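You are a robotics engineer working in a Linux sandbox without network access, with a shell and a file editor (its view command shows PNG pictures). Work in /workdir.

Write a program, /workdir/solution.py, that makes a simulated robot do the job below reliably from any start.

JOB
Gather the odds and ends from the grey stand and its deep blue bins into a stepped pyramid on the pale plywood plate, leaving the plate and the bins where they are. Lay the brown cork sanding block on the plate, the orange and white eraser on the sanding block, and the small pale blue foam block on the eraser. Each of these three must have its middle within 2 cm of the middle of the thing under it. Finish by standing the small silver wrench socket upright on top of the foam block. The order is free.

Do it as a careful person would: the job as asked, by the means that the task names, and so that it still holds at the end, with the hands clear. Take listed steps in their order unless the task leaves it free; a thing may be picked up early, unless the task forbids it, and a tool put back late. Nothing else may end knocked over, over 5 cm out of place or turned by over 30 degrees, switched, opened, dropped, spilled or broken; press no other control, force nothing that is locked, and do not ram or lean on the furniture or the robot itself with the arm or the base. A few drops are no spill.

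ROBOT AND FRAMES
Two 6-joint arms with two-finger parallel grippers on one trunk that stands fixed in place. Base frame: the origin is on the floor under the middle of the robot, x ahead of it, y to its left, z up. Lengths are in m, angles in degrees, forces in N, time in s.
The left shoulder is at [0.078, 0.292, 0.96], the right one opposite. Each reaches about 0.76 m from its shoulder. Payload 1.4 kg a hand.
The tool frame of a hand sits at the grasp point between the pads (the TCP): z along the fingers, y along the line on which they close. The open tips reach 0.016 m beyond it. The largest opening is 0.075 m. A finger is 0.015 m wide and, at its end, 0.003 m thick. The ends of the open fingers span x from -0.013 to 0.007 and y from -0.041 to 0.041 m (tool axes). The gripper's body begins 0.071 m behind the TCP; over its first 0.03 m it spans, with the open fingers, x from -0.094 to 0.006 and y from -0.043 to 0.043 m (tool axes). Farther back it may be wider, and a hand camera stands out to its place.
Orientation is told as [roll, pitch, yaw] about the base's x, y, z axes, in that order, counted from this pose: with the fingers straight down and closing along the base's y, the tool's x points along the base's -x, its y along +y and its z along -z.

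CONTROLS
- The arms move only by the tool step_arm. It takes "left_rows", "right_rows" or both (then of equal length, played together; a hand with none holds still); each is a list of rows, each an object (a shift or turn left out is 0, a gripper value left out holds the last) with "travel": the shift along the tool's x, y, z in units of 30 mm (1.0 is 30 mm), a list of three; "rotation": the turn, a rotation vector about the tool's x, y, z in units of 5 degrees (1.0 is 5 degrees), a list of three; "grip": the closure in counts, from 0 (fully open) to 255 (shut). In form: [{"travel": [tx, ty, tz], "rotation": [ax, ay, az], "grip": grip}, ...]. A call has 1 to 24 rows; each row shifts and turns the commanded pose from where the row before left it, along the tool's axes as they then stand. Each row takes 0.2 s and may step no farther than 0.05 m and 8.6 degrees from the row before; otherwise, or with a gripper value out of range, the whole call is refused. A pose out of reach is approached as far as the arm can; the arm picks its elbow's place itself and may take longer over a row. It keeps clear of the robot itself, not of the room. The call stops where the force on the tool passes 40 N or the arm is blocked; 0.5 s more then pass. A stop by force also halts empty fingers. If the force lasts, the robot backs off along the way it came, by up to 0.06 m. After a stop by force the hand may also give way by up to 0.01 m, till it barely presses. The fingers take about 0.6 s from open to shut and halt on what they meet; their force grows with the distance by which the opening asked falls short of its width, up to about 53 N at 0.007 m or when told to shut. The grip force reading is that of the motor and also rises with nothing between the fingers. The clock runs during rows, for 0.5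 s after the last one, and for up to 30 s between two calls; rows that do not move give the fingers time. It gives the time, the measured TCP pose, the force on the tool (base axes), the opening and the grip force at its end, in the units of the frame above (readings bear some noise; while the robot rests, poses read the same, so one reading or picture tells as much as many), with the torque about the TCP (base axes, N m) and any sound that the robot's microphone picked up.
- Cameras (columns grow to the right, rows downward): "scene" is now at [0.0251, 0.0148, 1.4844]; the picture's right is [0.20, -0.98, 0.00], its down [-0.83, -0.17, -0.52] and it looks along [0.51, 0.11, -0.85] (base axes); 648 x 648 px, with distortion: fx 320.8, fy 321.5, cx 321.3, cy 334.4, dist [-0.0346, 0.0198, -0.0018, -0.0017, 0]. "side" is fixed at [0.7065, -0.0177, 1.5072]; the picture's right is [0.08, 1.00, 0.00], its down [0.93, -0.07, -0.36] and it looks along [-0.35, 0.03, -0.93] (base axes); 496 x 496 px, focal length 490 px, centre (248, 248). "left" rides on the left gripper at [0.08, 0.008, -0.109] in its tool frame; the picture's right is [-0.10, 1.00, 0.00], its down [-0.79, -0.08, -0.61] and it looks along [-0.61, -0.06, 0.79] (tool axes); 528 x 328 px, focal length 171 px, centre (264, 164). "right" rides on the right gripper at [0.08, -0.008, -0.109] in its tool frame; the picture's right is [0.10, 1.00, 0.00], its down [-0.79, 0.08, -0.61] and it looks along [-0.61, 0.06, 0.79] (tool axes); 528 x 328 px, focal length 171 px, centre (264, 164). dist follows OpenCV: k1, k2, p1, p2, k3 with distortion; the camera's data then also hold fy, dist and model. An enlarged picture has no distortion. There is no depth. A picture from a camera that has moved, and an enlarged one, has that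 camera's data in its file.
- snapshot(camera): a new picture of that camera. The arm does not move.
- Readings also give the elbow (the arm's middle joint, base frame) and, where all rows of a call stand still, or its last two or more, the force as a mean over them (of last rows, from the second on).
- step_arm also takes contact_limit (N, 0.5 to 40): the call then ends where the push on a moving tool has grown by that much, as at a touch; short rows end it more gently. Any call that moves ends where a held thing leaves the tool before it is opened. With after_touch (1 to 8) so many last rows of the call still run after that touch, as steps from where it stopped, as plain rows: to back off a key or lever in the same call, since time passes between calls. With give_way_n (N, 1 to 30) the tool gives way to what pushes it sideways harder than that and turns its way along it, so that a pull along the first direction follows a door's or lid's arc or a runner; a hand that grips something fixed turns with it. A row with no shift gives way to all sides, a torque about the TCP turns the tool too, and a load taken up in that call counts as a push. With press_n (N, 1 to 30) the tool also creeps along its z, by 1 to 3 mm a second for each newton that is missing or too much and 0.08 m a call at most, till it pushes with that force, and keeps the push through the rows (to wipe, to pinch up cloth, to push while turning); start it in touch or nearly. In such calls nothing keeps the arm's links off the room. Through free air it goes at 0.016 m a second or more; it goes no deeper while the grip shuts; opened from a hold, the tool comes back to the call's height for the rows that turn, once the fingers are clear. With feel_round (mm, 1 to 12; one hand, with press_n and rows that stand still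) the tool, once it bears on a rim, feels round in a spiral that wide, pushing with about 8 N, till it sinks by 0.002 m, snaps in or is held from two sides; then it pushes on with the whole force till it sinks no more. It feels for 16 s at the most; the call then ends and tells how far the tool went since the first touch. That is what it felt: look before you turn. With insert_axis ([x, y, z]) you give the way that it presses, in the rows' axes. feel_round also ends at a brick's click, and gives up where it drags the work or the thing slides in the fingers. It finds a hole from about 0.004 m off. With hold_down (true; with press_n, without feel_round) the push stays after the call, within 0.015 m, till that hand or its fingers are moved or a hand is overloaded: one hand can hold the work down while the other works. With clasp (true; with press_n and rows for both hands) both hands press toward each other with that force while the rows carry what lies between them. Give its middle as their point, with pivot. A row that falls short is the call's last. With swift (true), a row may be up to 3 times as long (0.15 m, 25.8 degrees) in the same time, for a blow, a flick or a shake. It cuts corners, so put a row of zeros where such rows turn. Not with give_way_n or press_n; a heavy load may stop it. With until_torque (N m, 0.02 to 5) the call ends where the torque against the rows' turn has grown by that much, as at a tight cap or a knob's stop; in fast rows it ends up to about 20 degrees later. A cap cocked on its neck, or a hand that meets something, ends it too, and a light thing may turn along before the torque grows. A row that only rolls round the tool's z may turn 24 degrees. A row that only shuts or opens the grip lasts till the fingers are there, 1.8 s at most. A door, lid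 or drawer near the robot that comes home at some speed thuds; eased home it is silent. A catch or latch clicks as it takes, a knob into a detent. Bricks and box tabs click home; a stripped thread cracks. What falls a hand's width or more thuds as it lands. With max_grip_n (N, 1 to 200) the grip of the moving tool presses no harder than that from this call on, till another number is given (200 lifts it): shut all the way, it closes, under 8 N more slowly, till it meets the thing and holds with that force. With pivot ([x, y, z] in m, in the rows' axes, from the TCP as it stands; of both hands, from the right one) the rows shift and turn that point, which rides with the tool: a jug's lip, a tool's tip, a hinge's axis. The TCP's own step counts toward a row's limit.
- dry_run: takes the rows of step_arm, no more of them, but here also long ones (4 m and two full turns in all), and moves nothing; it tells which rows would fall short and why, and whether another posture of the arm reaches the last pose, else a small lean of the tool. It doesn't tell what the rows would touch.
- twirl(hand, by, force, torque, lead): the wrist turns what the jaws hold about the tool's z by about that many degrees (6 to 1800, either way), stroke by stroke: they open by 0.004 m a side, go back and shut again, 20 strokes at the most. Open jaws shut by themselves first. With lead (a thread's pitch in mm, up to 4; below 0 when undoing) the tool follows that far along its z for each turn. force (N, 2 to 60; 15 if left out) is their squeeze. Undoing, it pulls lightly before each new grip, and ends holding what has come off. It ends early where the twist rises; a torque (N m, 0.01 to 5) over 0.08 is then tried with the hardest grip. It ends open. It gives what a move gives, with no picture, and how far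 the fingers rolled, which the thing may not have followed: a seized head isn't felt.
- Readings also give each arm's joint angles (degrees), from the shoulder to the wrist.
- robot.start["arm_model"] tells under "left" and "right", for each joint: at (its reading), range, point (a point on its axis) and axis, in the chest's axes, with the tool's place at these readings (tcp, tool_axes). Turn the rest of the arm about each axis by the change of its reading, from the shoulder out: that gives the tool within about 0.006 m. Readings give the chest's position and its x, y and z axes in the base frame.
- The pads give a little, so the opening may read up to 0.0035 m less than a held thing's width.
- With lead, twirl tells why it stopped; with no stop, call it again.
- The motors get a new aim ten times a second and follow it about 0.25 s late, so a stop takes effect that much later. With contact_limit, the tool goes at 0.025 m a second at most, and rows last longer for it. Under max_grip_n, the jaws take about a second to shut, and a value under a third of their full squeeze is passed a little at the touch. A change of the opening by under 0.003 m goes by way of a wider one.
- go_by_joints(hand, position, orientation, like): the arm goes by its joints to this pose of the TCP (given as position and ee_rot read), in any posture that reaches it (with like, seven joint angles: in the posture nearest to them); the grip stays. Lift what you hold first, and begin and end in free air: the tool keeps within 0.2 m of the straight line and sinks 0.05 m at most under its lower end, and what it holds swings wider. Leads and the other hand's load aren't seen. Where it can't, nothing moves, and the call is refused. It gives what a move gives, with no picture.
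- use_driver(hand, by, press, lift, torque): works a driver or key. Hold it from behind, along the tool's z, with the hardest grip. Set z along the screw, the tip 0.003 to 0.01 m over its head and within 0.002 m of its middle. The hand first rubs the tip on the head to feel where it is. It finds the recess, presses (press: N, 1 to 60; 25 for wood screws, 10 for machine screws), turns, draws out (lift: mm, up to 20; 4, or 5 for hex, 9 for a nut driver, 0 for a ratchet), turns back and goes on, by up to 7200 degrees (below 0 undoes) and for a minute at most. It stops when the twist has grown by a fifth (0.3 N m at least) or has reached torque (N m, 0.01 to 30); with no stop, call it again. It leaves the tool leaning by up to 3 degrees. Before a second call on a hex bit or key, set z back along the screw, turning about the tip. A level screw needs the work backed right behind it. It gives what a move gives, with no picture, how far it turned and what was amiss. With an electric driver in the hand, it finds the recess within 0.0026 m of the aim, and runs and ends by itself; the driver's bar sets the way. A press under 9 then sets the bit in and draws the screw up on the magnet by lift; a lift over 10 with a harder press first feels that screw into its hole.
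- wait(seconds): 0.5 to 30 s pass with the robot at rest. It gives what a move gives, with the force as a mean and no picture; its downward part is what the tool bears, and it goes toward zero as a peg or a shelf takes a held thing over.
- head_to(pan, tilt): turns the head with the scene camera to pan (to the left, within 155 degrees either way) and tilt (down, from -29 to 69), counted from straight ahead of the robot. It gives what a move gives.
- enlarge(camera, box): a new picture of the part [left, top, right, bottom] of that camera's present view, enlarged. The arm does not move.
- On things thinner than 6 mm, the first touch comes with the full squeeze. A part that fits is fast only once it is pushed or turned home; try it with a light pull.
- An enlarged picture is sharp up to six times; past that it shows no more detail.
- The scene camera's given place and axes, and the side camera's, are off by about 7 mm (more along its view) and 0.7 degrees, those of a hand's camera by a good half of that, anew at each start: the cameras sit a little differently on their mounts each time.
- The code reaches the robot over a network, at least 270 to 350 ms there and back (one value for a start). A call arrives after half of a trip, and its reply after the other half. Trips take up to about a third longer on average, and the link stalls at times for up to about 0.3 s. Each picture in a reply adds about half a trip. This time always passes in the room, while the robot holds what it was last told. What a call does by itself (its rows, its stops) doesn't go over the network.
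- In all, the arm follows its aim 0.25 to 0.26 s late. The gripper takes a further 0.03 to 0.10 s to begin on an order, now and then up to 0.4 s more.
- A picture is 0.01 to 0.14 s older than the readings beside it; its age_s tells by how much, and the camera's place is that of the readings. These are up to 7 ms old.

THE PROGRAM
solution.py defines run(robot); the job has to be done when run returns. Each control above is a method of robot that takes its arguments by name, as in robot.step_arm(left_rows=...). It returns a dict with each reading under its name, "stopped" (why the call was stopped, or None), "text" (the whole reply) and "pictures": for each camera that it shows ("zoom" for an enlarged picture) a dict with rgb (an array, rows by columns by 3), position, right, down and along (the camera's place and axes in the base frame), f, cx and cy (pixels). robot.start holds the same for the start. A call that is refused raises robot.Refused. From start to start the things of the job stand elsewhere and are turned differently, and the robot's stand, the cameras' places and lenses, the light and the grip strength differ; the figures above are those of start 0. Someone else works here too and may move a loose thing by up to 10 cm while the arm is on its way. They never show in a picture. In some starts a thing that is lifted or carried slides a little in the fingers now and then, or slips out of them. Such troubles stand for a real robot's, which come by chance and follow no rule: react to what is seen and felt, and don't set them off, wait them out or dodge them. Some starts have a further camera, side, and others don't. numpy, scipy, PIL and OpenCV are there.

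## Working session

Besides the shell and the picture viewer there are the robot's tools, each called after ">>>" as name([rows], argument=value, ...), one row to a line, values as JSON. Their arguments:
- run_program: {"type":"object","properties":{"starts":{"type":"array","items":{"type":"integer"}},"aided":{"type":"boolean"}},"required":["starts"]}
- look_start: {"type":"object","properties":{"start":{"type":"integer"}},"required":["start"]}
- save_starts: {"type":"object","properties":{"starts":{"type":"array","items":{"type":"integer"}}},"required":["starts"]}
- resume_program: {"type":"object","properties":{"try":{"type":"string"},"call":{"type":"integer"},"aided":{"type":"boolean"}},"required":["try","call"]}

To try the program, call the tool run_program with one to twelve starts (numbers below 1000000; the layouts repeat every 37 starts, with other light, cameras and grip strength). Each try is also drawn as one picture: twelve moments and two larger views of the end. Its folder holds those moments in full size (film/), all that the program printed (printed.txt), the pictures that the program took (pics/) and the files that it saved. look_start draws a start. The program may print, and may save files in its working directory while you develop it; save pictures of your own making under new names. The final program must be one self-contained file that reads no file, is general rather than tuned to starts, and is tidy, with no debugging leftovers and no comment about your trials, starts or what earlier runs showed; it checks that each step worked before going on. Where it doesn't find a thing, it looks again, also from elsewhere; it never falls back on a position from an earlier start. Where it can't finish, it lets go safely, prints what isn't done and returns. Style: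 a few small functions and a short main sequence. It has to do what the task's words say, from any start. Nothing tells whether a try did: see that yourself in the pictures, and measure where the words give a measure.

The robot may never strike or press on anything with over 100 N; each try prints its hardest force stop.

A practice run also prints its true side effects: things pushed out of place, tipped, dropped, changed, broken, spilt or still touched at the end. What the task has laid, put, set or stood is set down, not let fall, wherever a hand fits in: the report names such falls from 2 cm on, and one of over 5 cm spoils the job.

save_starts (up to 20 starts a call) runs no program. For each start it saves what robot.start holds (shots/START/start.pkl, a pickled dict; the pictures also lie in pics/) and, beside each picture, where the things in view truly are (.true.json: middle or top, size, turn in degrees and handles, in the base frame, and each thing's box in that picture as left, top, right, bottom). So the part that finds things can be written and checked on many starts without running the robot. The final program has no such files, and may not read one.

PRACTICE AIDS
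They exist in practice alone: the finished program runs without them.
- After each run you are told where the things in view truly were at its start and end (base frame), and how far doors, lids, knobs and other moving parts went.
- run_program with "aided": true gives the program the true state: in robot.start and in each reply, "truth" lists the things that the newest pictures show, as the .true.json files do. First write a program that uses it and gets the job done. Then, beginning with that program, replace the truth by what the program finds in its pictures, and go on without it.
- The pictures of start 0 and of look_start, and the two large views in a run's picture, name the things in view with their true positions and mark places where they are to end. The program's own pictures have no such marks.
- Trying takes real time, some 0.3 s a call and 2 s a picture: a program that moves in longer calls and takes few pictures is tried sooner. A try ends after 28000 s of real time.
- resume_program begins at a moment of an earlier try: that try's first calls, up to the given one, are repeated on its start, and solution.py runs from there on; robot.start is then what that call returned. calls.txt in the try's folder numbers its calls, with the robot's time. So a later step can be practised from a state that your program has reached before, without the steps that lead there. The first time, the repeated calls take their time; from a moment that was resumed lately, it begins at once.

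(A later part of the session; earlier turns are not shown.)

```bash
cd /workdir && wc -l src/*.py && cat src/a_base.py src/b_view.py
```

```text
  340 src/a_base.py
  217 src/b_view.py
  290 src/c_arm.py
  247 src/d_cell.py
  306 src/e_plan.py
  368 src/f_work.py
 1768 total
"""Stack cork block, eraser, foam block and wrench socket on the plywood plate.

The head camera surveys the stand. The hand cameras then guide every grip and every
set-down, and the same pictures calibrate the arms, whose readings are off by degrees.
"""
import contextlib
import functools
import itertools
from collections import namedtuple

import cv2
import numpy as np
from scipy.spatial.transform import Rotation

UP = np.array([0.0, 0.0, 1.0])
STAND_TOP = 0.600
WORK_AREA = np.array([(0.20, -0.58), (0.82, 0.48)])
STACK = ["plate", "block", "eraser", "foam", "socket"]
SIZES = {"plate": (0.160, 0.090, 0.012), "block": (0.110, 0.062, 0.030),
         "eraser": (0.062, 0.022, 0.012), "foam": (0.035, 0.025, 0.022),
         "socket": (0.0185, 0.0185, 0.028), "bin": (0.235, 0.150, 0.125), "stand": (0.60, 0.64, 0.0)}
ROUNDING = {"plate": 0.0, "block": 0.003, "eraser": 0.001, "foam": 0.0005, "bin": 0.002}
BIN_FLOOR, BIN_WALL = 0.004, 0.003
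# Boxes as (low corner, high corner). A bin's back wall has a ledge; its low front wall is at +x.
BIN_WALLS = [((-0.1175, -0.075, -0.0625), (0.1175, -0.072, 0.0625)),
             ((-0.1175, 0.072, -0.0625), (0.1175, 0.075, 0.0625)),
             ((-0.1175, -0.075, -0.0625), (-0.1145, 0.075, 0.0625)),
             ((-0.1175, -0.075, 0.045), (-0.109, 0.075, 0.0625)),
             ((0.1135, -0.075, -0.0625), (0.1175, 0.075, 0.0))]
TRAY = ((0.172, -0.161, 0.0), (0.28, 0.083, 0.075))  # from the foot of the far bin, turned by 11 degrees
BENCH = ((0.19, -0.025, 0.0), (1.0, 0.5, 0.14))  # this and the next two from the middle of the stand
RACK = ((-0.8, 0.335, -0.6), (0.3, 1.0, 0.33))
WALL = ((-1.0, -1.5, -0.6), (1.0, -0.57, 1.5))
TRUNK = ((-0.5, -0.5, 0.0), (0.166, 0.5, 1.0))  # this and the next in the base frame
BELOW = ((-1.0, -1.5, 0.0), (1.5, 1.5, STAND_TOP))

WIDEST = 0.075
FINGERS_DOWN = np.diag([-1.0, 1.0, -1.0])
# Sections of a finger in the tool frame: z, least x, greatest x, thickness.
FINGER = np.array([(0.016, -0.010, 0.005, 0.0043), (-0.008, -0.028, 0.005, 0.0081),
                   (-0.02, -0.037, 0.005, 0.0123), (-0.04, -0.058, 0.006, 0.0197),
                   (-0.06, -0.094, 0.007, 0.026), (-0.075, -0.094, 0.007, 0.026)])


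class Trouble(Exception):
    """A step did not work out."""


# ---------------------------------------------------------------- geometry

def turn(vector):
    return Rotation.from_rotvec(vector).as_matrix()


def turn_vector(matrix):
    return Rotation.from_matrix(matrix).as_rotvec()


def about(axis, degrees):
    """Rotation, or rotations, about the x (0), y (1) or z (2) axis."""
    angle, i, j = np.radians(degrees), (axis + 1) % 3, (axis + 2) % 3
    matrix = np.zeros(np.shape(angle) + (3, 3))
    matrix[..., axis, axis] = 1.0
    matrix[..., i, i] = matrix[..., j, j] = np.cos(angle)
    matrix[..., j, i], matrix[..., i, j] = np.sin(angle), -np.sin(angle)
    return matrix


def length(v):
    return np.linalg.norm(v, axis=-1)


def unit(v):
    return v / np.maximum(length(v), 1e-12)[..., None]


def ramp(value, zero, one):
    return np.clip((value - zero) / (one - zero), 0.0, 1.0)


def grid(*axes):
    return np.stack(np.meshgrid(*axes, indexing="ij"), -1).reshape(-1, len(axes)).astype(float)


def pose_of(position=(0, 0, 0), axes=np.eye(3)):
    """The 4 x 4 matrix, or matrices, of a pose."""
    position, axes = np.asarray(position, float), np.asarray(axes, float)
    pose = np.zeros(np.broadcast_shapes(position.shape[:-1], axes.shape[:-2]) + (4, 4))
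    pose[..., :3, :3], pose[..., :3, 3], pose[..., 3, 3] = axes, position, 1.0
    return pose


def apply(pose, points):
    return np.asarray(points) @ np.swapaxes(pose[..., :3, :3], -1, -2) + pose[..., None, :3, 3]


def nudged(pose, twist):
    """The pose shifted by twist[:3] and turned about its own origin by twist[3:]."""
    return pose_of(pose[..., :3, 3] + twist[..., :3], turn(twist[..., 3:]) @ pose[..., :3, :3])


def raised(pose, height, slant=0.0):
    """The pose lifted; past the first 25 mm it also drifts sideways by `slant` times the height."""
    return pose_of(pose[..., :3, 3] + height * UP + np.maximum(height - 0.025, 0) * slant, pose[..., :3, :3])


def twist_between(a, b):
    rotation = b[..., :3, :3] @ np.swapaxes(a[..., :3, :3], -1, -2)
    return np.concatenate([b[..., :3, 3] - a[..., :3, 3], turn_vector(rotation)], -1)


def straight(a, b, count=20):
    return nudged(a, np.linspace(0, 1, count)[:, None] * twist_between(a, b))


def lever(arm):
    """Turns a twist about one point into the same motion told about a point `arm` away."""
    matrix = np.eye(6)
    matrix[:3, 3:] = np.cross(np.eye(3), arm).T
    return matrix


def spread(shift, height, tilt, yaw):
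    """Covariance of a twist from standard deviations in metres and degrees."""
    return np.diag(np.r_[shift, shift, height, np.radians([tilt, tilt, yaw])] ** 2)


def placed(pose, spans, grow=0.0):
    """Boxes, each (pose, half size), from their low and high corners in a frame."""
    return [(pose @ pose_of(np.add(low, high) / 2), np.subtract(high, low) / 2 + grow) for low, high in spans]


def hidden_by(boxes, eye, points):
    """Which points lie behind or inside one of the boxes."""
    hidden = np.zeros(len(points), bool)
    for pose, half in boxes:
        start = (eye - pose[:3, 3]) @ pose[:3, :3]
        way = (points - eye) @ pose[:3, :3] + 1e-12
        a, b = (-half - start) / way, (half - start) / way
        enter, leave = np.minimum(a, b).max(1), np.maximum(a, b).min(1)
        hidden |= (enter < leave) & (enter < 1) & (leave > 0)
    return hidden


def distance_to(boxes, points):
    """Distance of each point from the nearest box; negative inside."""
    least = np.ones(points.shape[:-1], np.float32)
    low, high = points.reshape(-1, 3).min(0), points.reshape(-1, 3).max(0)
    for pose, half in boxes:
        reach = np.abs(pose[:3, :3]) @ half + 0.04
        if np.all(pose[:3, 3] + reach > low) and np.all(pose[:3, 3] - reach < high):
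            x, y, z = (np.abs(points @ np.float32(axis) - float(pose[:3, 3] @ axis)) - float(size)
                       for axis, size in zip(pose[:3, :3].T, half))
            outside = np.sqrt(np.maximum(x, 0) ** 2 + np.maximum(y, 0) ** 2 + np.maximum(z, 0) ** 2)
            least = np.minimum(least, outside + np.minimum(np.maximum(np.maximum(x, y), z), 0))
    return least


# ---------------------------------------------------------------- shapes

class Thing:
    """A box of known size. The pose is that of its middle."""

    def __init__(self, kind, pose):
        self.kind, self.pose = kind, pose
        self.half = np.array(SIZES[kind]) / 2

    def correct(self, twist):
        self.pose = nudged(self.pose, twist)

    @property
    def colour(self):
        return self.kind

    @property
    def middle(self):
        return self.pose[:3, 3]

    @property
    def top(self):
        return self.middle[2] + self.extent(UP)

    @property
    def foot(self):
        return self.middle[2] - self.extent(UP)

    def extent(self, way):
        """How far it reaches from its middle in a direction."""
        return np.abs(way @ self.pose[:3, :3]) @ self.half

    def covers(self, points, margin=0.0):
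        """Whether it is over or under the points."""
        offset = (points - self.middle) * (1, 1, 0)
        return np.all(np.abs(offset @ self.pose[:3, :3]) < self.half + margin, -1)

    def boxes(self, grow=0.0):
        return [(self.pose, self.half + grow)]

    def outline(self, eye, pose):
        """Short pieces (n x 2 x 3) of the edges seen from eye and, on the silhouette, the way out."""
        pieces, outward = [], []
        for a, b, out in self.edges((eye - pose[:3, 3]) @ pose[:3, :3]):
            cuts = np.linspace(a, b, int(np.clip(length(b - a) / 0.012, 1, 6)) + 1)
            pieces += list(zip(cuts, cuts[1:]))
            outward += [out] * (len(cuts) - 1)
        return apply(pose, np.array(pieces)), np.array(outward) @ pose[:3, :3].T

    def edges(self, eye):
        radius = ROUNDING[self.kind]
        for along, signs in itertools.product(range(3), grid((-1, 1), (-1, 1))):
            normals = np.eye(3)[[(along + 1) % 3, (along + 2) % 3]] * signs[:, None]
            corner, way = normals.sum(0), np.eye(3)[along]
            middle = corner * (self.half - radius)
            facing = normals @ (eye - middle) > 0
            if facing.any() and not (facing.all() and self.kind == "block"):
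                out = corner if facing.all() else np.cross(way, eye - middle)
                middle = middle + radius * unit(out) * np.sign(out @ corner)
                reach = way * (self.half - radius - 0.001)
                yield middle - reach, middle + reach, corner * (not facing.all())

    def marks(self, eye, pose, gap):
        """Points that should show its own colour from eye, and points that should not."""
        pieces, outward = self.outline(eye, pose)
        outer = outward.any(1)
        a, b = pieces[outer, 0], pieces[outer, 1]
        out = unit(np.cross(b - a, eye - a))
        out *= np.sign((outward[outer] * out).sum(1, keepdims=True))
        depth = min(0.012, 0.7 * np.median(self.half))
        return [np.vstack([a + part * (b - a) + side * (gap + away * depth) * out
                           for part, away in ((0.2, 0.0), (0.8, 0.35), (0.5, 1.0))]) for side in (-1, 1)]

    def neutral_marks(self):
        """Points in its own frame that must look white or grey."""
        return np.zeros((0, 3))


class Eraser(Thing):
    """White at its +x end, with an orange sleeve round the rest."""

    def edges(self, eye):
        yield from super().edges(eye)
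        for face, across in (np.eye(3)[[1, 2]], np.eye(3)[[2, 1]]):
            if abs(eye @ face) - self.half @ face > 0.2 * length(eye):
                middle = self.half * (np.sign(eye @ face) * face + (0.29, 0, 0))
                yield middle - 0.7 * self.half * across, middle + 0.7 * self.half * across, np.zeros(3)

    def marks(self, eye, pose, gap):
        inside, outside = super().marks(eye, pose, gap)
        along = (inside - pose[:3, 3]) @ pose[:3, 0] / self.half[0]
        return inside[along < 0.2], np.vstack([outside, inside[along > 0.5]])

    def neutral_marks(self):
        return self.half * grid((0.6, 0.8), (-0.4, 0, 0.4), [0])


class Bin(Thing):
    """An open box with a low front wall."""

    def boxes(self, grow=0.0):
        return placed(self.pose, BIN_WALLS, grow)

    def edges(self, eye):
        for a, b, out in super().edges(np.r_[eye[:2], max(eye[2], self.half[2] + 0.001)]):
            low_rim = min(a[2], b[2]) > 0 and min(a[0], b[0]) > 0
            yield (a * (1, 1, 0), b * (1, 1, 0), out) if low_rim else (a, b, out)


class Stand(Thing):
    """The stand's top, known by its far right corner. Its boxes are the bench and the tray at its far side."""

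    def __init__(self, bins):
        near, far = sorted((other.middle for other in bins), key=length)
        axes = about(2, np.degrees(np.arctan2(*(far - near)[1::-1])))
        super().__init__("stand", pose_of(axes @ (far @ axes[:, 0] + 0.025, 0.11, STAND_TOP), axes))
        self.far_bin = pose_of(np.r_[far[:2], STAND_TOP], about(2, 11) @ axes)

    def boxes(self, grow=0.0):
        return placed(self.pose, [BENCH], grow) + placed(self.far_bin, [TRAY], grow)

    def edges(self, eye):
        corner = self.half * (1, -1, 0)
        yield corner, corner - (0.35, 0, 0), np.array([0, -1, 0])
        yield corner, corner + (0, 0.17, 0), np.array([1, 0, 0])


class Tube(Thing):
    """The socket: a cylinder along z. Upright it shows a dark hole, on its side only glints."""

    @property
    def colour(self):
        return "hole" if abs(self.pose[2, 2]) > 0.6 else "glint"

    def extent(self, way):
        local = np.abs(way @ self.pose[:3, :3])
        return self.half[0] * np.hypot(local[0], local[1]) + self.half[2] * local[2]

    def edges(self, eye):
        radius, end = self.half[0], UP * self.half[2] * np.sign(eye[2])
        ring = about(2, np.degrees(np.arctan2(eye[1], eye[0])) + np.arange(-90, 271, 30))[:, :, 0]
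        end_in_view = abs(eye[2]) - self.half[2] > 0.2 * length(eye)
        for k, (a, b) in enumerate(zip(1.02 * radius * ring, 1.02 * radius * ring[1:])):
            if k < 6:
                yield a - end, b - end, a - end
            if k < 6 or end_in_view:
                yield a + end, b + end, (a + end) * (k >= 6 or not end_in_view)
            if end_in_view:
                yield 0.76 * a + end, 0.76 * b + end, 0 * a
        for side in ring[[0, 6]] * radius:
            yield side - 0.9 * end, side + 0.9 * end, side

    def neutral_marks(self):
        return grid([0], [0], (-0.008, -0.003, 0.003, 0.008))

    def marks(self, eye, pose, gap):
        if self.colour == "glint":
            return super().marks(eye, pose, 0.003)[0], super().marks(eye, pose, 0.012)[1]
        end = UP * self.half[2] * np.sign((eye - pose[:3, 3]) @ pose[:3, 2])
        ring = about(2, np.arange(0, 360, 20))[:, :, 0]
        return [apply(pose, np.vstack([radius * ring for radius in radii]) + end)
                for radii in ((0.002, 0.005), (0.0085, 0.012))]


class Fingers(Thing):
    """Both fingers as the hand's own camera sees them."""

    def __init__(self, opening, pose):
        self.kind, self.pose, self.half = "fingers", pose, np.full(3, 0.004)
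        z, back, front, thickness = FINGER.T
        sections = [np.c_[x, opening / 2 + y, z] for x in (back, front) for y in (0 * z + 0.001, thickness)]
        self.corners = np.array([np.multiply(sections, (1, side, 1)) for side in (1, -1)])

    def edges(self, eye):
        for (inner, _, tip, outer), out in zip(self.corners, np.array([(0, 1, 0), (0, -1, 0)])):
            yield tip[0] - 0.001 * out, outer[0] - 0.001 * out, UP
            yield from ((a, b, -out) for a, b in zip(inner, inner[1:3]))
            yield from ((a, b, out) for a, b in zip(outer, outer[1:4]))


def make_thing(kind, pose):
    return {"bin": Bin, "eraser": Eraser, "socket": Tube}.get(kind, Thing)(kind, pose)


# ---------------------------------------------------------------- pictures

Fit = namedtuple("Fit", "twist information contrast strength")
NO_FIT = Fit(np.zeros(6), np.zeros((6, 6)), 0.0, 0.0)
BIN_SHADE = np.float32([(0.0, 0.0), (-0.06, 0.17)])  # shift of red and blue in plain light and deep in a bin


def sample(image, pixels):
    """Bilinear samples of an image; NaN outside it."""
    flat = np.asarray(pixels, np.float32).reshape(-1, 2)
    padded = np.vstack([flat, np.zeros((-len(flat) % 512 + 512, 2), np.float32)]).reshape(-1, 512, 2)
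    values = cv2.remap(image, padded, None, cv2.INTER_LINEAR, borderValue=(np.nan,) * 4)
    return values.reshape((-1,) + image.shape[2:])[:len(flat)].reshape(np.shape(pixels)[:-1] + image.shape[2:])


def mean_of_known(values, axis, least):
    """Mean that skips NaN; NaN itself where fewer than `least` values are known."""
    known = np.isfinite(values).sum(axis)
    return np.where(known >= least, np.nansum(values, axis) / np.maximum(known, 1), np.nan)


def busyness(image, scale):
    """0 where the image is smooth or has straight edges only, about 1 where edges run all ways."""
    slopes = np.array(np.gradient(image[..., 0]))
    down, right = slopes / (np.hypot(*slopes) + 0.04)
    a, b, c = (cv2.GaussianBlur(part, (0, 0), 0.004 * scale) for part in (down ** 2, down * right, right ** 2))
    return 3 * np.sqrt(np.maximum((a + c) / 2 - np.hypot((a - c) / 2, b), 0))[..., None]


def camera_pose(picture):
    left, _, right = np.linalg.svd(np.array([picture["right"], picture["down"], picture["along"]]).T)
    return pose_of(picture["position"], left @ right)


class View:
    """One picture with the best known pose of its camera (x right, y down, z ahead)."""

    def __init__(self, picture, pose):
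        self.pose, self.focal = pose, picture["f"]
        self.centre = np.array([picture["cx"], picture["cy"]]) - 0.5
        self.rgb = np.array(picture["rgb"], np.float32)
        self.masked = np.zeros(self.rgb.shape[:2], np.uint8)
        self.shades, self.logs, self.maps = None, None, {}
        self.usual_scale = 0.9 * self.focal / max(self.eye[2] - STAND_TOP, 0.1)

    @property
    def eye(self):
        return self.pose[:3, 3]

    def pixels(self, points):
        local = (points - self.eye) @ self.pose[:3, :3]
        return local[..., :2] / np.maximum(local[..., 2:], 1e-4) * self.focal + self.centre

    def scale(self, point):
        """Pixels per metre at a point."""
        return self.focal / max((point - self.eye) @ self.pose[:3, 2], 0.02)

    def mask(self, points):
        """Ignore the part of the picture that these points enclose."""
        hull = cv2.convexHull(np.int32(np.clip(self.pixels(points), -4000, 4000).round()))
        cv2.fillConvexPoly(self.masked, hull, 1)
        cv2.polylines(self.masked, [hull], True, 1, 5)
        for image in (self.shades, self.logs):
            image[self.masked > 0] = np.nan
        self.maps = {}

    def balance(self, spot, white):
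        """Takes out the colour cast, judged by the grey stand near a spot. Gives that cast."""
        near = np.linspace(-0.16, 0.16, 40)
        colours = sample(cv2.blur(self.rgb, (3, 3)), self.pixels(grid(spot[0] + near, spot[1] + near, [STAND_TOP])))
        colours = colours[np.nan_to_num(colours[:, 1]) > 90]
        tints = colours / colours[:, 1:2]
        for window in (0.14, 0.08, 0.05):
            alike = tints[np.abs(tints / (np.ones(3) if white is None else white) - 1).max(1) < window]
            if len(alike) > 150:
                white = np.median(alike, 0)
        rgb = self.rgb / np.float32(1.0 if white is None else white)
        grey = rgb.mean(2, keepdims=True)
        self.shades = cv2.GaussianBlur(np.dstack([grey, 2 * (rgb - grey)]), (0, 0), 0.6)
        self.logs = np.log(cv2.GaussianBlur(rgb, (0, 0), 1.0) + 1)
        return white

    def likeness(self, kind):
        """For each pixel and each kind of light, how much its colour is that of this kind of thing."""
        if kind not in self.maps:
            light, shades = self.logs[..., 1:2], BIN_SHADE[:2 if kind in ("block", "foam", "white") else 1]
            red, blue = self.logs[..., :1] - light - shades[:, 0], self.logs[..., 2:] - light - shades[:, 1]
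            self.maps[kind] = np.float32({
                "plate": lambda: ramp(blue, -0.08, -0.16) * ramp(red, 0.21, 0.15),
                "block": lambda: ramp(blue, -0.18, -0.3) * ramp(red, 0.13, 0.2),
                "eraser": lambda: ramp(red, 0.26, 0.38) * ramp(blue, 0.15, -0.05),
                "foam": lambda: ramp(red, -0.03, -0.07) * ramp(blue, 0.26, 0.14) * ramp(blue, -0.12, -0.04),
                "bin": lambda: ramp(blue - red, 0.08, 0.2) * ramp(blue + 2 * red, 0.5, 0.3),
                "stand": lambda: light - 2 * np.hypot(red, blue),
                "fingers": lambda: -light - 2 * np.hypot(red, blue),
                "white": lambda: ramp(np.hypot(red, blue), 0.3, 0.18),
                "hole": lambda: -light - 2 * np.maximum(blue - red, 0) + (light - 5) * ramp(red - blue, 0.3, 0.5),
                "glint": lambda: busyness(light, self.usual_scale),
            }[kind]())
        return self.maps[kind]

    def contrast(self, kind, inside, outside):
        """How much more the inside pixels look like this kind than the outside ones, row by row."""
        a, b = (mean_of_known(sample(self.likeness(kind), pixels), -2, max(6, 0.25 * pixels.shape[-2]))
                for pixels in (inside, outside))
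        return np.nan_to_num(a - b).max(-1)


def best_twist(score, start, doubt, prior, weight, count):
    """Random search round `start` for the twist with the best score that the prior allows."""
    chance, shape, inverse = np.random.default_rng(0), np.linalg.cholesky(doubt).T, np.linalg.inv(prior)
    for size in (1.0, 0.6, 0.35, 0.2):
        tries = start + size * np.vstack([np.zeros(6), chance.normal(size=(count, 6)) @ shape])
        scores = score(tries)
        index = np.argmax(scores - weight * ((tries @ inverse) * tries).sum(1))
        start = tries[index]
    return start, scores[index]


def in_view(view, points, boxes):
    return np.isfinite(sample(view.shades, view.pixels(points))[:, 0]) & ~hidden_by(boxes, view.eye, points)


def colour_fit(view, thing, boxes, prior):
    """Moves the thing until it covers its own colour in the picture. Gives (twist, contrast)."""
    scale = view.scale(thing.middle)
    marks = [points[in_view(view, points, boxes)] for points in thing.marks(view.eye, thing.pose, 1.5 / scale)]
    if min(map(len, marks)) < 8:
        return np.zeros(6), 0.0
    across = np.hstack([view.pose[:3, :2].T, np.zeros((2, 3))])
    reach = 3 * np.sqrt(np.linalg.eigvalsh(across @ prior @ across.T).max()) + 0.002
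    shifts = grid(*[np.linspace(-reach, reach, 2 * int(np.clip(reach / 0.002, 2, 22)) + 1)] * 2)
    contrast = view.contrast(thing.colour, *(view.pixels(points) + scale * shifts[:, None] for points in marks))
    shift = shifts[np.argmax(contrast - 0.08 * (length(shifts) / reach) ** 2)]
    start = prior @ across.T @ np.linalg.solve(across @ prior @ across.T + 1e-7 * np.eye(2), shift)
    doubt = np.linalg.inv(np.linalg.inv(prior) + across.T @ across / min(0.006, 0.3 * np.median(thing.half)) ** 2)

    def score(twists):
        moves = nudged(pose_of(thing.middle), twists)
        return view.contrast(thing.colour, *(view.pixels(apply(moves, points - thing.middle)) for points in marks))

    return best_twist(score, start, doubt, prior, 0.004, 200)


def edge_profiles(view, thing, pose, boxes, offsets):
    """Edge strength across each visible piece of the outline, and how a twist moves each piece."""
    pieces, _ = thing.outline(view.eye, pose)
    middles, ends = pieces.mean(1), view.pixels(pieces)
    way = ends[:, 1] - ends[:, 0]
    across = unit(way)[:, ::-1] * (1, -1)
    marks = ends[:, None, 0] + np.linspace(0.08, 0.92, 7)[:, None] * way[:, None]
    steps = np.r_[offsets[0] - np.array([1.0, 0.5]), offsets, offsets[-1] + np.array([0.5, 1.0])]
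    shades = mean_of_known(sample(view.shades, marks[:, None] + steps[:, None, None] * across[:, None, None]), 2, 4)
    step = length(shades[:, 4:] - shades[:, :-4]) / (np.nan_to_num(shades[..., 0]).max(1)[:, None] + 25)
    seen = np.isfinite(step[:, np.abs(offsets) <= 1]).all(1) & (length(way) > 1.5)
    seen &= ((middles - view.eye) @ view.pose[:3, 2] > 0.02) & ~hidden_by(boxes, view.eye, middles)
    shift = np.stack([((view.pixels(middles + 1e-5 * e) - view.pixels(middles)) * across).sum(1) * 1e5
                      for e in np.eye(3)], 1)
    step = np.nan_to_num(step[seen])
    return step / (step + 0.15), np.hstack([shift, np.cross(middles - pose[:3, 3], shift)])[seen]


def nearest_peaks(profiles, offsets, expected):
    """Place and height of the strongest peak of each profile near where it is expected."""
    before, here, after = profiles[:, :-2], profiles[:, 1:-1], profiles[:, 2:]
    is_peak = (here >= before) & (here > after) & (before > 0) & (after > 0)
    nearness = np.exp(-0.5 * ((offsets[1:-1] - expected[:, None]) / 1.5) ** 2)
    at = np.arange(len(profiles)), np.argmax(here * is_peak * nearness, 1)
    part = 0.5 * (after[at] - before[at]) / np.maximum(2 * here[at] - before[at] - after[at], 1e-6)
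    return offsets[1:-1][at[1]] + 0.5 * np.clip(part, -0.5, 0.5), here[at] * is_peak[at]


def edge_step(profiles, motion, offsets, twist, prior, blur):
    """One round of laying the outline on the edges. Gives (twist, information, edge strength)."""
    inverse, rows = np.linalg.inv(prior), np.arange(len(profiles))

    def score(twists):
        cells = np.round(2 * ((twists - twist) @ motion.T - offsets[0])).astype(int)
        return np.pad(profiles, ((0, 0), (1, 1)))[rows, np.clip(cells + 1, 0, len(offsets) + 1)].sum(1)

    doubt = np.linalg.inv(inverse + 4 * motion.T @ motion / (len(motion) * offsets[-1] ** 2))
    change = best_twist(score, twist, doubt, prior, 0.12, 400)[0] - twist
    peaks, heights = nearest_peaks(profiles, offsets, motion @ change)
    for _ in range(4):
        weights = ramp(heights, 0.15, 0.5) / blur ** 2 / (1 + ((peaks - motion @ change) / (1.5 * blur)) ** 2)
        information = motion.T @ (motion * weights[:, None])
        change = np.linalg.solve(inverse + information, motion.T @ (weights * peaks) - inverse @ twist)
    return twist + change, information / 2, np.mean(heights * (np.abs(peaks - motion @ change) < 2 * blur))


def edge_fit(view, thing, boxes, prior, twist, contrast):
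    scale = view.scale(thing.middle)
    blur = np.hypot(0.45, scale * (0.002 if thing.kind == "bin" else 0.0006))
    for width in (2.0 + 0.002 * scale, 1.5 + 0.0007 * scale):
        offsets = np.arange(-np.ceil(2 * width), np.ceil(2 * width) + 1) / 2
        profiles, motion = edge_profiles(view, thing, nudged(thing.pose, twist), boxes, offsets)
        if len(profiles) < 3:
            return NO_FIT
        twist, information, strength = edge_step(profiles, motion, offsets, twist, prior, blur)
    return Fit(twist, information, contrast, strength)


def fit(view, thing, boxes, prior):
    """Finds the twist, of covariance `prior`, that lays the thing on its image; boxes may hide it."""
    twist, contrast = colour_fit(view, thing, boxes, prior)
    found = edge_fit(view, thing, boxes, prior, twist, contrast) if contrast > 0.2 else NO_FIT
    if thing.colour == "hole" and contrast < 0.5:
        # Close under the hand the rim mirrors the dark fingers, and only sharp edges tell.
        by_edges = edge_fit(view, thing, boxes, prior, np.zeros(6), 0.5)
        found = by_edges if by_edges.strength > max(0.48, found.strength - 0.05) else found
    neutral = apply(nudged(thing.pose, found.twist), thing.neutral_marks())
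    neutral = view.pixels(neutral[in_view(view, neutral, boxes)])
    if len(neutral) > 2 and np.nan_to_num(sample(view.likeness("white"), neutral)).mean(0).max() < 0.3:
        return NO_FIT
    return found
```

```bash
cd /workdir && cat src/c_arm.py
```

```text
# ---------------------------------------------------------------- arms and cameras

class Linkage:
    """Kinematics of one arm in degrees: a yaw, three pitches, a yaw and a roll."""
    AXES = (2, 1, 1, 1, 2, 0)
    LEAST_BEND = 7.0

    def __init__(self, start, hand):
        model, joints = start["arm_model"][hand], [0, 1, 3, 4, 5, 6]
        points, axes, ranges, at = (np.array(model[key])[joints] for key in ("point", "axis", "range", "at"))
        chest = pose_of(start["chest position"], np.transpose(start["chest axes"]))
        points, axes = apply(chest, points), unit(axes @ chest[:3, :3].T)
        tool = chest @ pose_of(model["tcp"], np.transpose(model["tool_axes"]))
        wrist = points[4] + axes[4] * ((points[5] - points[4]) @ axes[4])
        self.base = np.r_[points[0, :2], points[1, 2]]
        self.links = np.r_[0, length(np.diff([self.base, *points[1:4], wrist], axis=0)), 0]
        self.to_tool = pose_of(axes=about(1, 90)) @ pose_of((tool[:3, 3] - wrist) @ tool[:3, :3])
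        angles = self.angles(tool)
        signs = np.sign((self.motions(angles)[3:].T * axes).sum(1))
        self.limits = np.sort(angles[:, None] + signs[:, None] * (ranges - at[:, None]), 1)
        self.limits[2, 0] = max(self.limits[2, 0], self.LEAST_BEND)

    def frames(self, angles):
        steps = [pose_of((link, 0, 0), about(axis, angles[..., k]))
                 for k, (link, axis) in enumerate(zip(self.links, self.AXES))]
        return list(itertools.accumulate([pose_of(self.base)] + steps, np.matmul))[1:]

    def pose(self, angles):
        return self.frames(angles)[-1] @ self.to_tool

    def motions(self, angles):
        """The tool's twist for one degree of each joint, as columns."""
        frames, tool = self.frames(angles), self.pose(angles)[:3, 3]
        axes = np.array([frame[:3, axis] for frame, axis in zip(frames, self.AXES)])
        return np.radians(np.hstack([np.cross(axes, [tool - frame[:3, 3] for frame in frames]), axes])).T

    def angles(self, pose):
        """Joint angles for tool poses; the elbow comes out straight where one is out of reach."""
        _, offset, upper, fore, short, _ = self.links
        wrist = pose @ np.linalg.inv(self.to_tool)
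        x, y, z = (wrist[..., k, 3] - self.base[k] for k in range(3))
        yaw = np.arctan2(y, x)
        local = about(2, -np.degrees(yaw)) @ wrist[..., :3, :3]
        pitch = np.pi / 2 - np.arctan2(local[..., 0, 0], -local[..., 2, 0])
        out, down = np.hypot(x, y) - offset - short * np.cos(pitch), -z - short * np.sin(pitch)
        bend = np.arccos(np.clip((out ** 2 + down ** 2 - upper ** 2 - fore ** 2) / (2 * upper * fore), -1, 1))
        shoulder = np.arctan2(down, out) - np.arctan2(fore * np.sin(bend), upper + fore * np.cos(bend))
        return np.degrees(np.stack([yaw, shoulder, bend, pitch - shoulder - bend,
                                    np.arcsin(np.clip(local[..., 1, 0], -1, 1)),
                                    np.arctan2(-local[..., 1, 2], local[..., 1, 1])], -1))

    def margin(self, angles):
        """Degrees to the nearest limit. The wrist must also stay ahead of the trunk or above it."""
        wrist = self.frames(angles)[3][..., :3, 3] - TRUNK[1]
        return np.minimum(300 * np.maximum(wrist[..., 0] - 0.049, wrist[..., 2]),
                          np.minimum(angles - self.limits[:, 0], self.limits[:, 1] - angles).min(-1))


class Unknown:
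    """Six numbers that the pictures reveal bit by bit."""

    def __init__(self):
        self.value = np.zeros(6)

    def correct(self, change):
        self.value = self.value + change


class Belief:
    """Kalman filter over the things' poses and the robot's errors, six numbers to a part."""

    def __init__(self):
        self.slots, self.covariance = {}, np.zeros((0, 0))

    def loosen(self, part, covariance, keep=1.0):
        """Adds doubt about a part, after keeping only so much of its former error."""
        if part not in self.slots:
            self.slots[part] = slice(len(self.covariance), len(self.covariance) + 6)
            self.covariance = np.pad(self.covariance, (0, 6))
        slot = self.slots[part]
        self.covariance[slot] *= keep
        self.covariance[:, slot] *= keep
        self.covariance[slot, slot] += covariance

    def matrix(self, links):
        matrix = np.zeros((6, len(self.covariance)))
        for part, link in links.items():
            matrix[:, self.slots[part]] = link
        return matrix

    def doubt(self, links):
        """Covariance of a twist that depends on the parts through the matrices in `links`."""
        return self.matrix(links) @ self.covariance @ self.matrix(links).T

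    def update(self, links, prior, found):
        shared = self.covariance @ self.matrix(links).T
        change = shared @ np.linalg.solve(prior, found.twist)
        gain = found.information @ np.linalg.inv(np.eye(6) + prior @ found.information)
        self.covariance = self.covariance - shared @ (gain + gain.T) @ shared.T / 2
        for part, slot in self.slots.items():
            part.correct(change[slot])


def enlarged(robot, camera, pose, points):
    """An enlarged picture of the part of a camera's view that holds these points."""
    picture = robot.start["pictures"][camera]
    pixels, (rows, columns) = View(picture, pose).pixels(points), picture["rgb"].shape[:2]
    half = int(np.clip(np.ptp(pixels, axis=0).max() / 2, rows / 12, rows // 2))
    x, y = np.clip((pixels.min(0) + pixels.max(0)) / 2, half, (columns - half, rows - half)).astype(int).tolist()
    return robot.enlarge(camera=camera, box=[x - half, y - half, x + half, y + half])["pictures"]["zoom"]


class Head:
    """The head camera."""

    def __init__(self, robot, belief):
        self.robot, self.error, self.white = robot, Unknown(), None
        belief.loosen(self.error, spread(0.007, 0.009, 0.6, 0.6))

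    def camera(self):
        return nudged(camera_pose(self.robot.start["pictures"]["scene"]), self.error.value)

    def camera_errors(self):
        return {self.error: np.eye(6)}

    def close_up(self, points):
        view = View(enlarged(self.robot, "scene", self.camera(), points), self.camera())
        self.white = view.balance(points.mean(0), self.white)
        return view


class Arm:
    """One arm: where it truly is, and how to get it to a true pose in spite of its friction."""
    FRICTION = np.array([0.23, 0.85, 0.4, 0.3, 0.27, 0.27])  # degrees that a joint stops short
    STRETCH = np.array([0, -0.5, 1, -0.5, 0, 0])  # a motion that a nearly straight arm reads poorly
    DRIFT = spread(0.0025, 0.0025, 0.5, 0.5)  # the part of its error that changes with posture

    def __init__(self, robot, hand, belief):
        self.robot, self.hand, self.belief = robot, hand, belief
        self.side = 1 if hand == "left" else -1
        self.linkage = Linkage(robot.start, hand)
        self.offsets, self.drift = Unknown(), Unknown()
        self.read(robot.start)
        self.aim = self.angles
        self.ways, self.friction, self.sag = np.zeros(6), self.FRICTION, np.zeros(6)
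        self.held, self.shut, self.white, self.mount_known, self.snags = None, False, None, False, []
        picture = robot.start["pictures"][hand]
        self.mount = np.linalg.inv(self.linkage.pose(self.angles)) @ camera_pose(picture)
        self.view(picture, WORK_AREA.mean(0))
        self.forget_errors()

    def forget_errors(self):
        """The joints' offsets tilt the hand by degrees but shift the fingertips only a little."""
        places = pose_of(grid((0.35, 0.55), [0.15 * self.side], [0.65]), FINGERS_DOWN)
        shifts = np.vstack([self.linkage.motions(angles)[:3] for angles in self.linkage.angles(places)])
        information = np.diag(np.array([1.0, 2.0, 3.0, 4.0, 2.0, 2.0]) ** -2) + shifts.T @ shifts / 0.009 ** 2
        for part, covariance in ((self.offsets, np.linalg.inv(information)), (self.drift, self.DRIFT)):
            part.value = np.zeros(6)
            self.belief.loosen(part, covariance, keep=0.0)

    def read(self, reply):
        axes = Rotation.from_euler("xyz", reply[self.hand + "_ee_rot"], degrees=True).as_matrix() @ FINGERS_DOWN
        self.angles = self.linkage.angles(pose_of(reply[self.hand + "_position"], axes))
        self.opening = reply[self.hand + "_grip_width"]

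    def pose_at(self, angles):
        """The tool's true pose at these joint readings."""
        return nudged(self.linkage.pose(angles + self.offsets.value), self.drift.value)

    def angles_for(self, pose):
        return self.linkage.angles(nudged(pose, -self.drift.value)) - self.offsets.value

    def margin(self, pose):
        """Degrees between the joints and their limits at true poses; negative out of reach."""
        angles = self.angles_for(pose)
        return np.minimum(self.linkage.margin(angles), angles[..., 2] + self.offsets.value[2] - Linkage.LEAST_BEND)

    def pose(self):
        return self.pose_at(self.angles)

    def camera(self):
        return self.pose() @ self.mount

    def camera_errors(self):
        to_camera = lever(self.pose()[:3, :3] @ self.mount[:3, 3])
        return {self.offsets: to_camera @ self.linkage.motions(self.angles + self.offsets.value), self.drift: to_camera}

    def view(self, picture, spot):
        """The hand camera's picture in the tool frame. The open fingers tell how the camera sits."""
        view = View(picture, self.camera())
        self.white = view.balance(spot, self.white)
        view.pose, fingers = self.mount, Fingers(self.opening, pose_of())
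        if not self.mount_known and self.opening > WIDEST - 0.002 and view.focal < 250:
            link = -lever(-view.eye)
            found = fit(view, fingers, [], link @ spread(0.0035, 0.0035, 0.4, 0.4) @ link.T)
            self.mount_known = found.strength > 0.55
            if self.mount_known:
                view.pose = self.mount = nudged(self.mount, np.linalg.solve(link, found.twist))
        for finger in fingers.corners:
            view.mask(finger[:, :4].reshape(-1, 3))
            view.mask(finger[:, 3:].reshape(-1, 3))
        view.mask(grid((-0.094, 0.007), (-0.05, 0.05), (-0.058, -0.16)))
        return view

    def close_up(self, points):
        view = self.view(enlarged(self.robot, self.hand, self.camera(), points), points.mean(0))
        self.hide_load(view)
        return view

    def hide_load(self, view):
        """Masks the held thing in a view in the tool frame, and takes that view into the base frame."""
        if self.held:
            view.mask(apply(self.held.pose, grid(*[(-1, 1)] * 3) * self.held.half))
        view.pose = self.camera()

    def step(self, rows, **options):
        """Plays rows. Gives why the robot stopped early, if it did."""
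        for first in range(0, len(rows), 24):
            before = self.angles
            reply = self.robot.step_arm(**{self.hand + "_rows": rows[first:first + 24]}, **options)
            self.read(reply)
            keep = np.exp(-np.abs(self.angles - before).max() / 50)
            self.drift.value *= keep
            self.belief.loosen(self.drift, (1 - keep ** 2) * self.DRIFT, keep)
            if reply["stopped"] or "out of reach" in reply["text"]:
                self.aim = self.angles + self.sag
                return reply["stopped"] or "out of reach"
        return None

    def rows_along(self, aims, pace):
        """Rows that take the command through these joint angles at `pace` metres a row."""
        poses = self.linkage.pose(aims)
        twists = twist_between(poses[:-1], poses[1:])
        effort = np.r_[0, np.maximum(length(twists[:, :3]) / pace, length(twists[:, 3:]) / 0.125).cumsum()]
        marks = np.linspace(0, effort[-1], int(effort[-1]) + 2)
        poses = self.linkage.pose(np.stack([np.interp(marks, effort, joint) for joint in aims.T], 1))
        return [{"travel": (step[:3, 3] / 0.03).tolist(), "rotation": np.degrees(turn_vector(step[:3, :3]) / 5).tolist()}
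                for step in np.linalg.inv(poses[:-1]) @ poses[1:]]

    def follow(self, path, pace=0.03, free=True):
        """Moves through joint readings. Each joint is led by its friction, learnt in free air."""
        aims = [self.aim]
        for before, angles in zip([self.angles, *path], path):
            self.ways = np.clip(self.ways + (angles - before) / 0.08, -1, 1)
            aims.append(np.clip(angles + self.ways * self.friction + self.sag, *(self.linkage.limits + (-3, 0)).T))
        self.aim = aims[-1]
        stopped = self.step(self.rows_along(np.array(aims), pace) + [{}])
        goal = self.pose_at(path[-1])
        if stopped or (free and length((goal - self.pose())[:3, 3]) > 0.03):
            if not self.has_lost_load():
                self.snags.append(goal)
            raise Trouble(f"the {self.hand} arm stopped: {stopped or 'held up'}")
        miss = path[-1] - self.angles
        miss -= ramp(self.angles[2], 35, 15) * miss[2] * self.STRETCH
        if free and np.abs(miss).max() < 2.5:
            self.sag = self.sag + 0.5 * miss
            self.friction = np.clip(self.friction + 0.2 * miss * self.ways, 0.3 * self.FRICTION, 1.6 * self.FRICTION)

    def move(self, goal, pace=0.015, free=True):
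        """Straight to a true pose."""
        path = straight(self.pose(), goal)
        if self.margin(path[-1]) < -2:
            raise Trouble(f"the {self.hand} arm cannot reach there")
        self.follow(self.angles_for(path[1:]), pace, free)

    def settle(self, goal, tolerance, free=True):
        """Corrects until the tool is within `tolerance` of the goal sideways, twice that in height."""
        for _ in range(4):
            if length((self.pose() - goal)[:3, 3] * (1, 1, 0.5)) < tolerance:
                break
            self.move(goal, free=free)

    def dread(self, poses):
        """Cost of poses that are like those which the hand has failed to get to."""
        cost = np.zeros(poses.shape[:-2])
        for snag in self.snags:
            apart = length((poses - snag)[..., :2, 3]) / 0.04, length(length((poses - snag)[..., :3, :3])) / 0.5
            cost += 2.5 * np.exp(-np.hypot(*apart) ** 2)
        return cost

    def has_lost_load(self):
        return self.held is not None and self.opening < self.held.half.min()

    def grip(self, opening, force=200):
        self.shut = opening == 0
        stopped = self.step([{"grip": round(255 * (1 - opening / WIDEST))}, {}], max_grip_n=force)
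        if stopped:
            raise Trouble(f"the {self.hand} fingers stopped: {stopped}")
```

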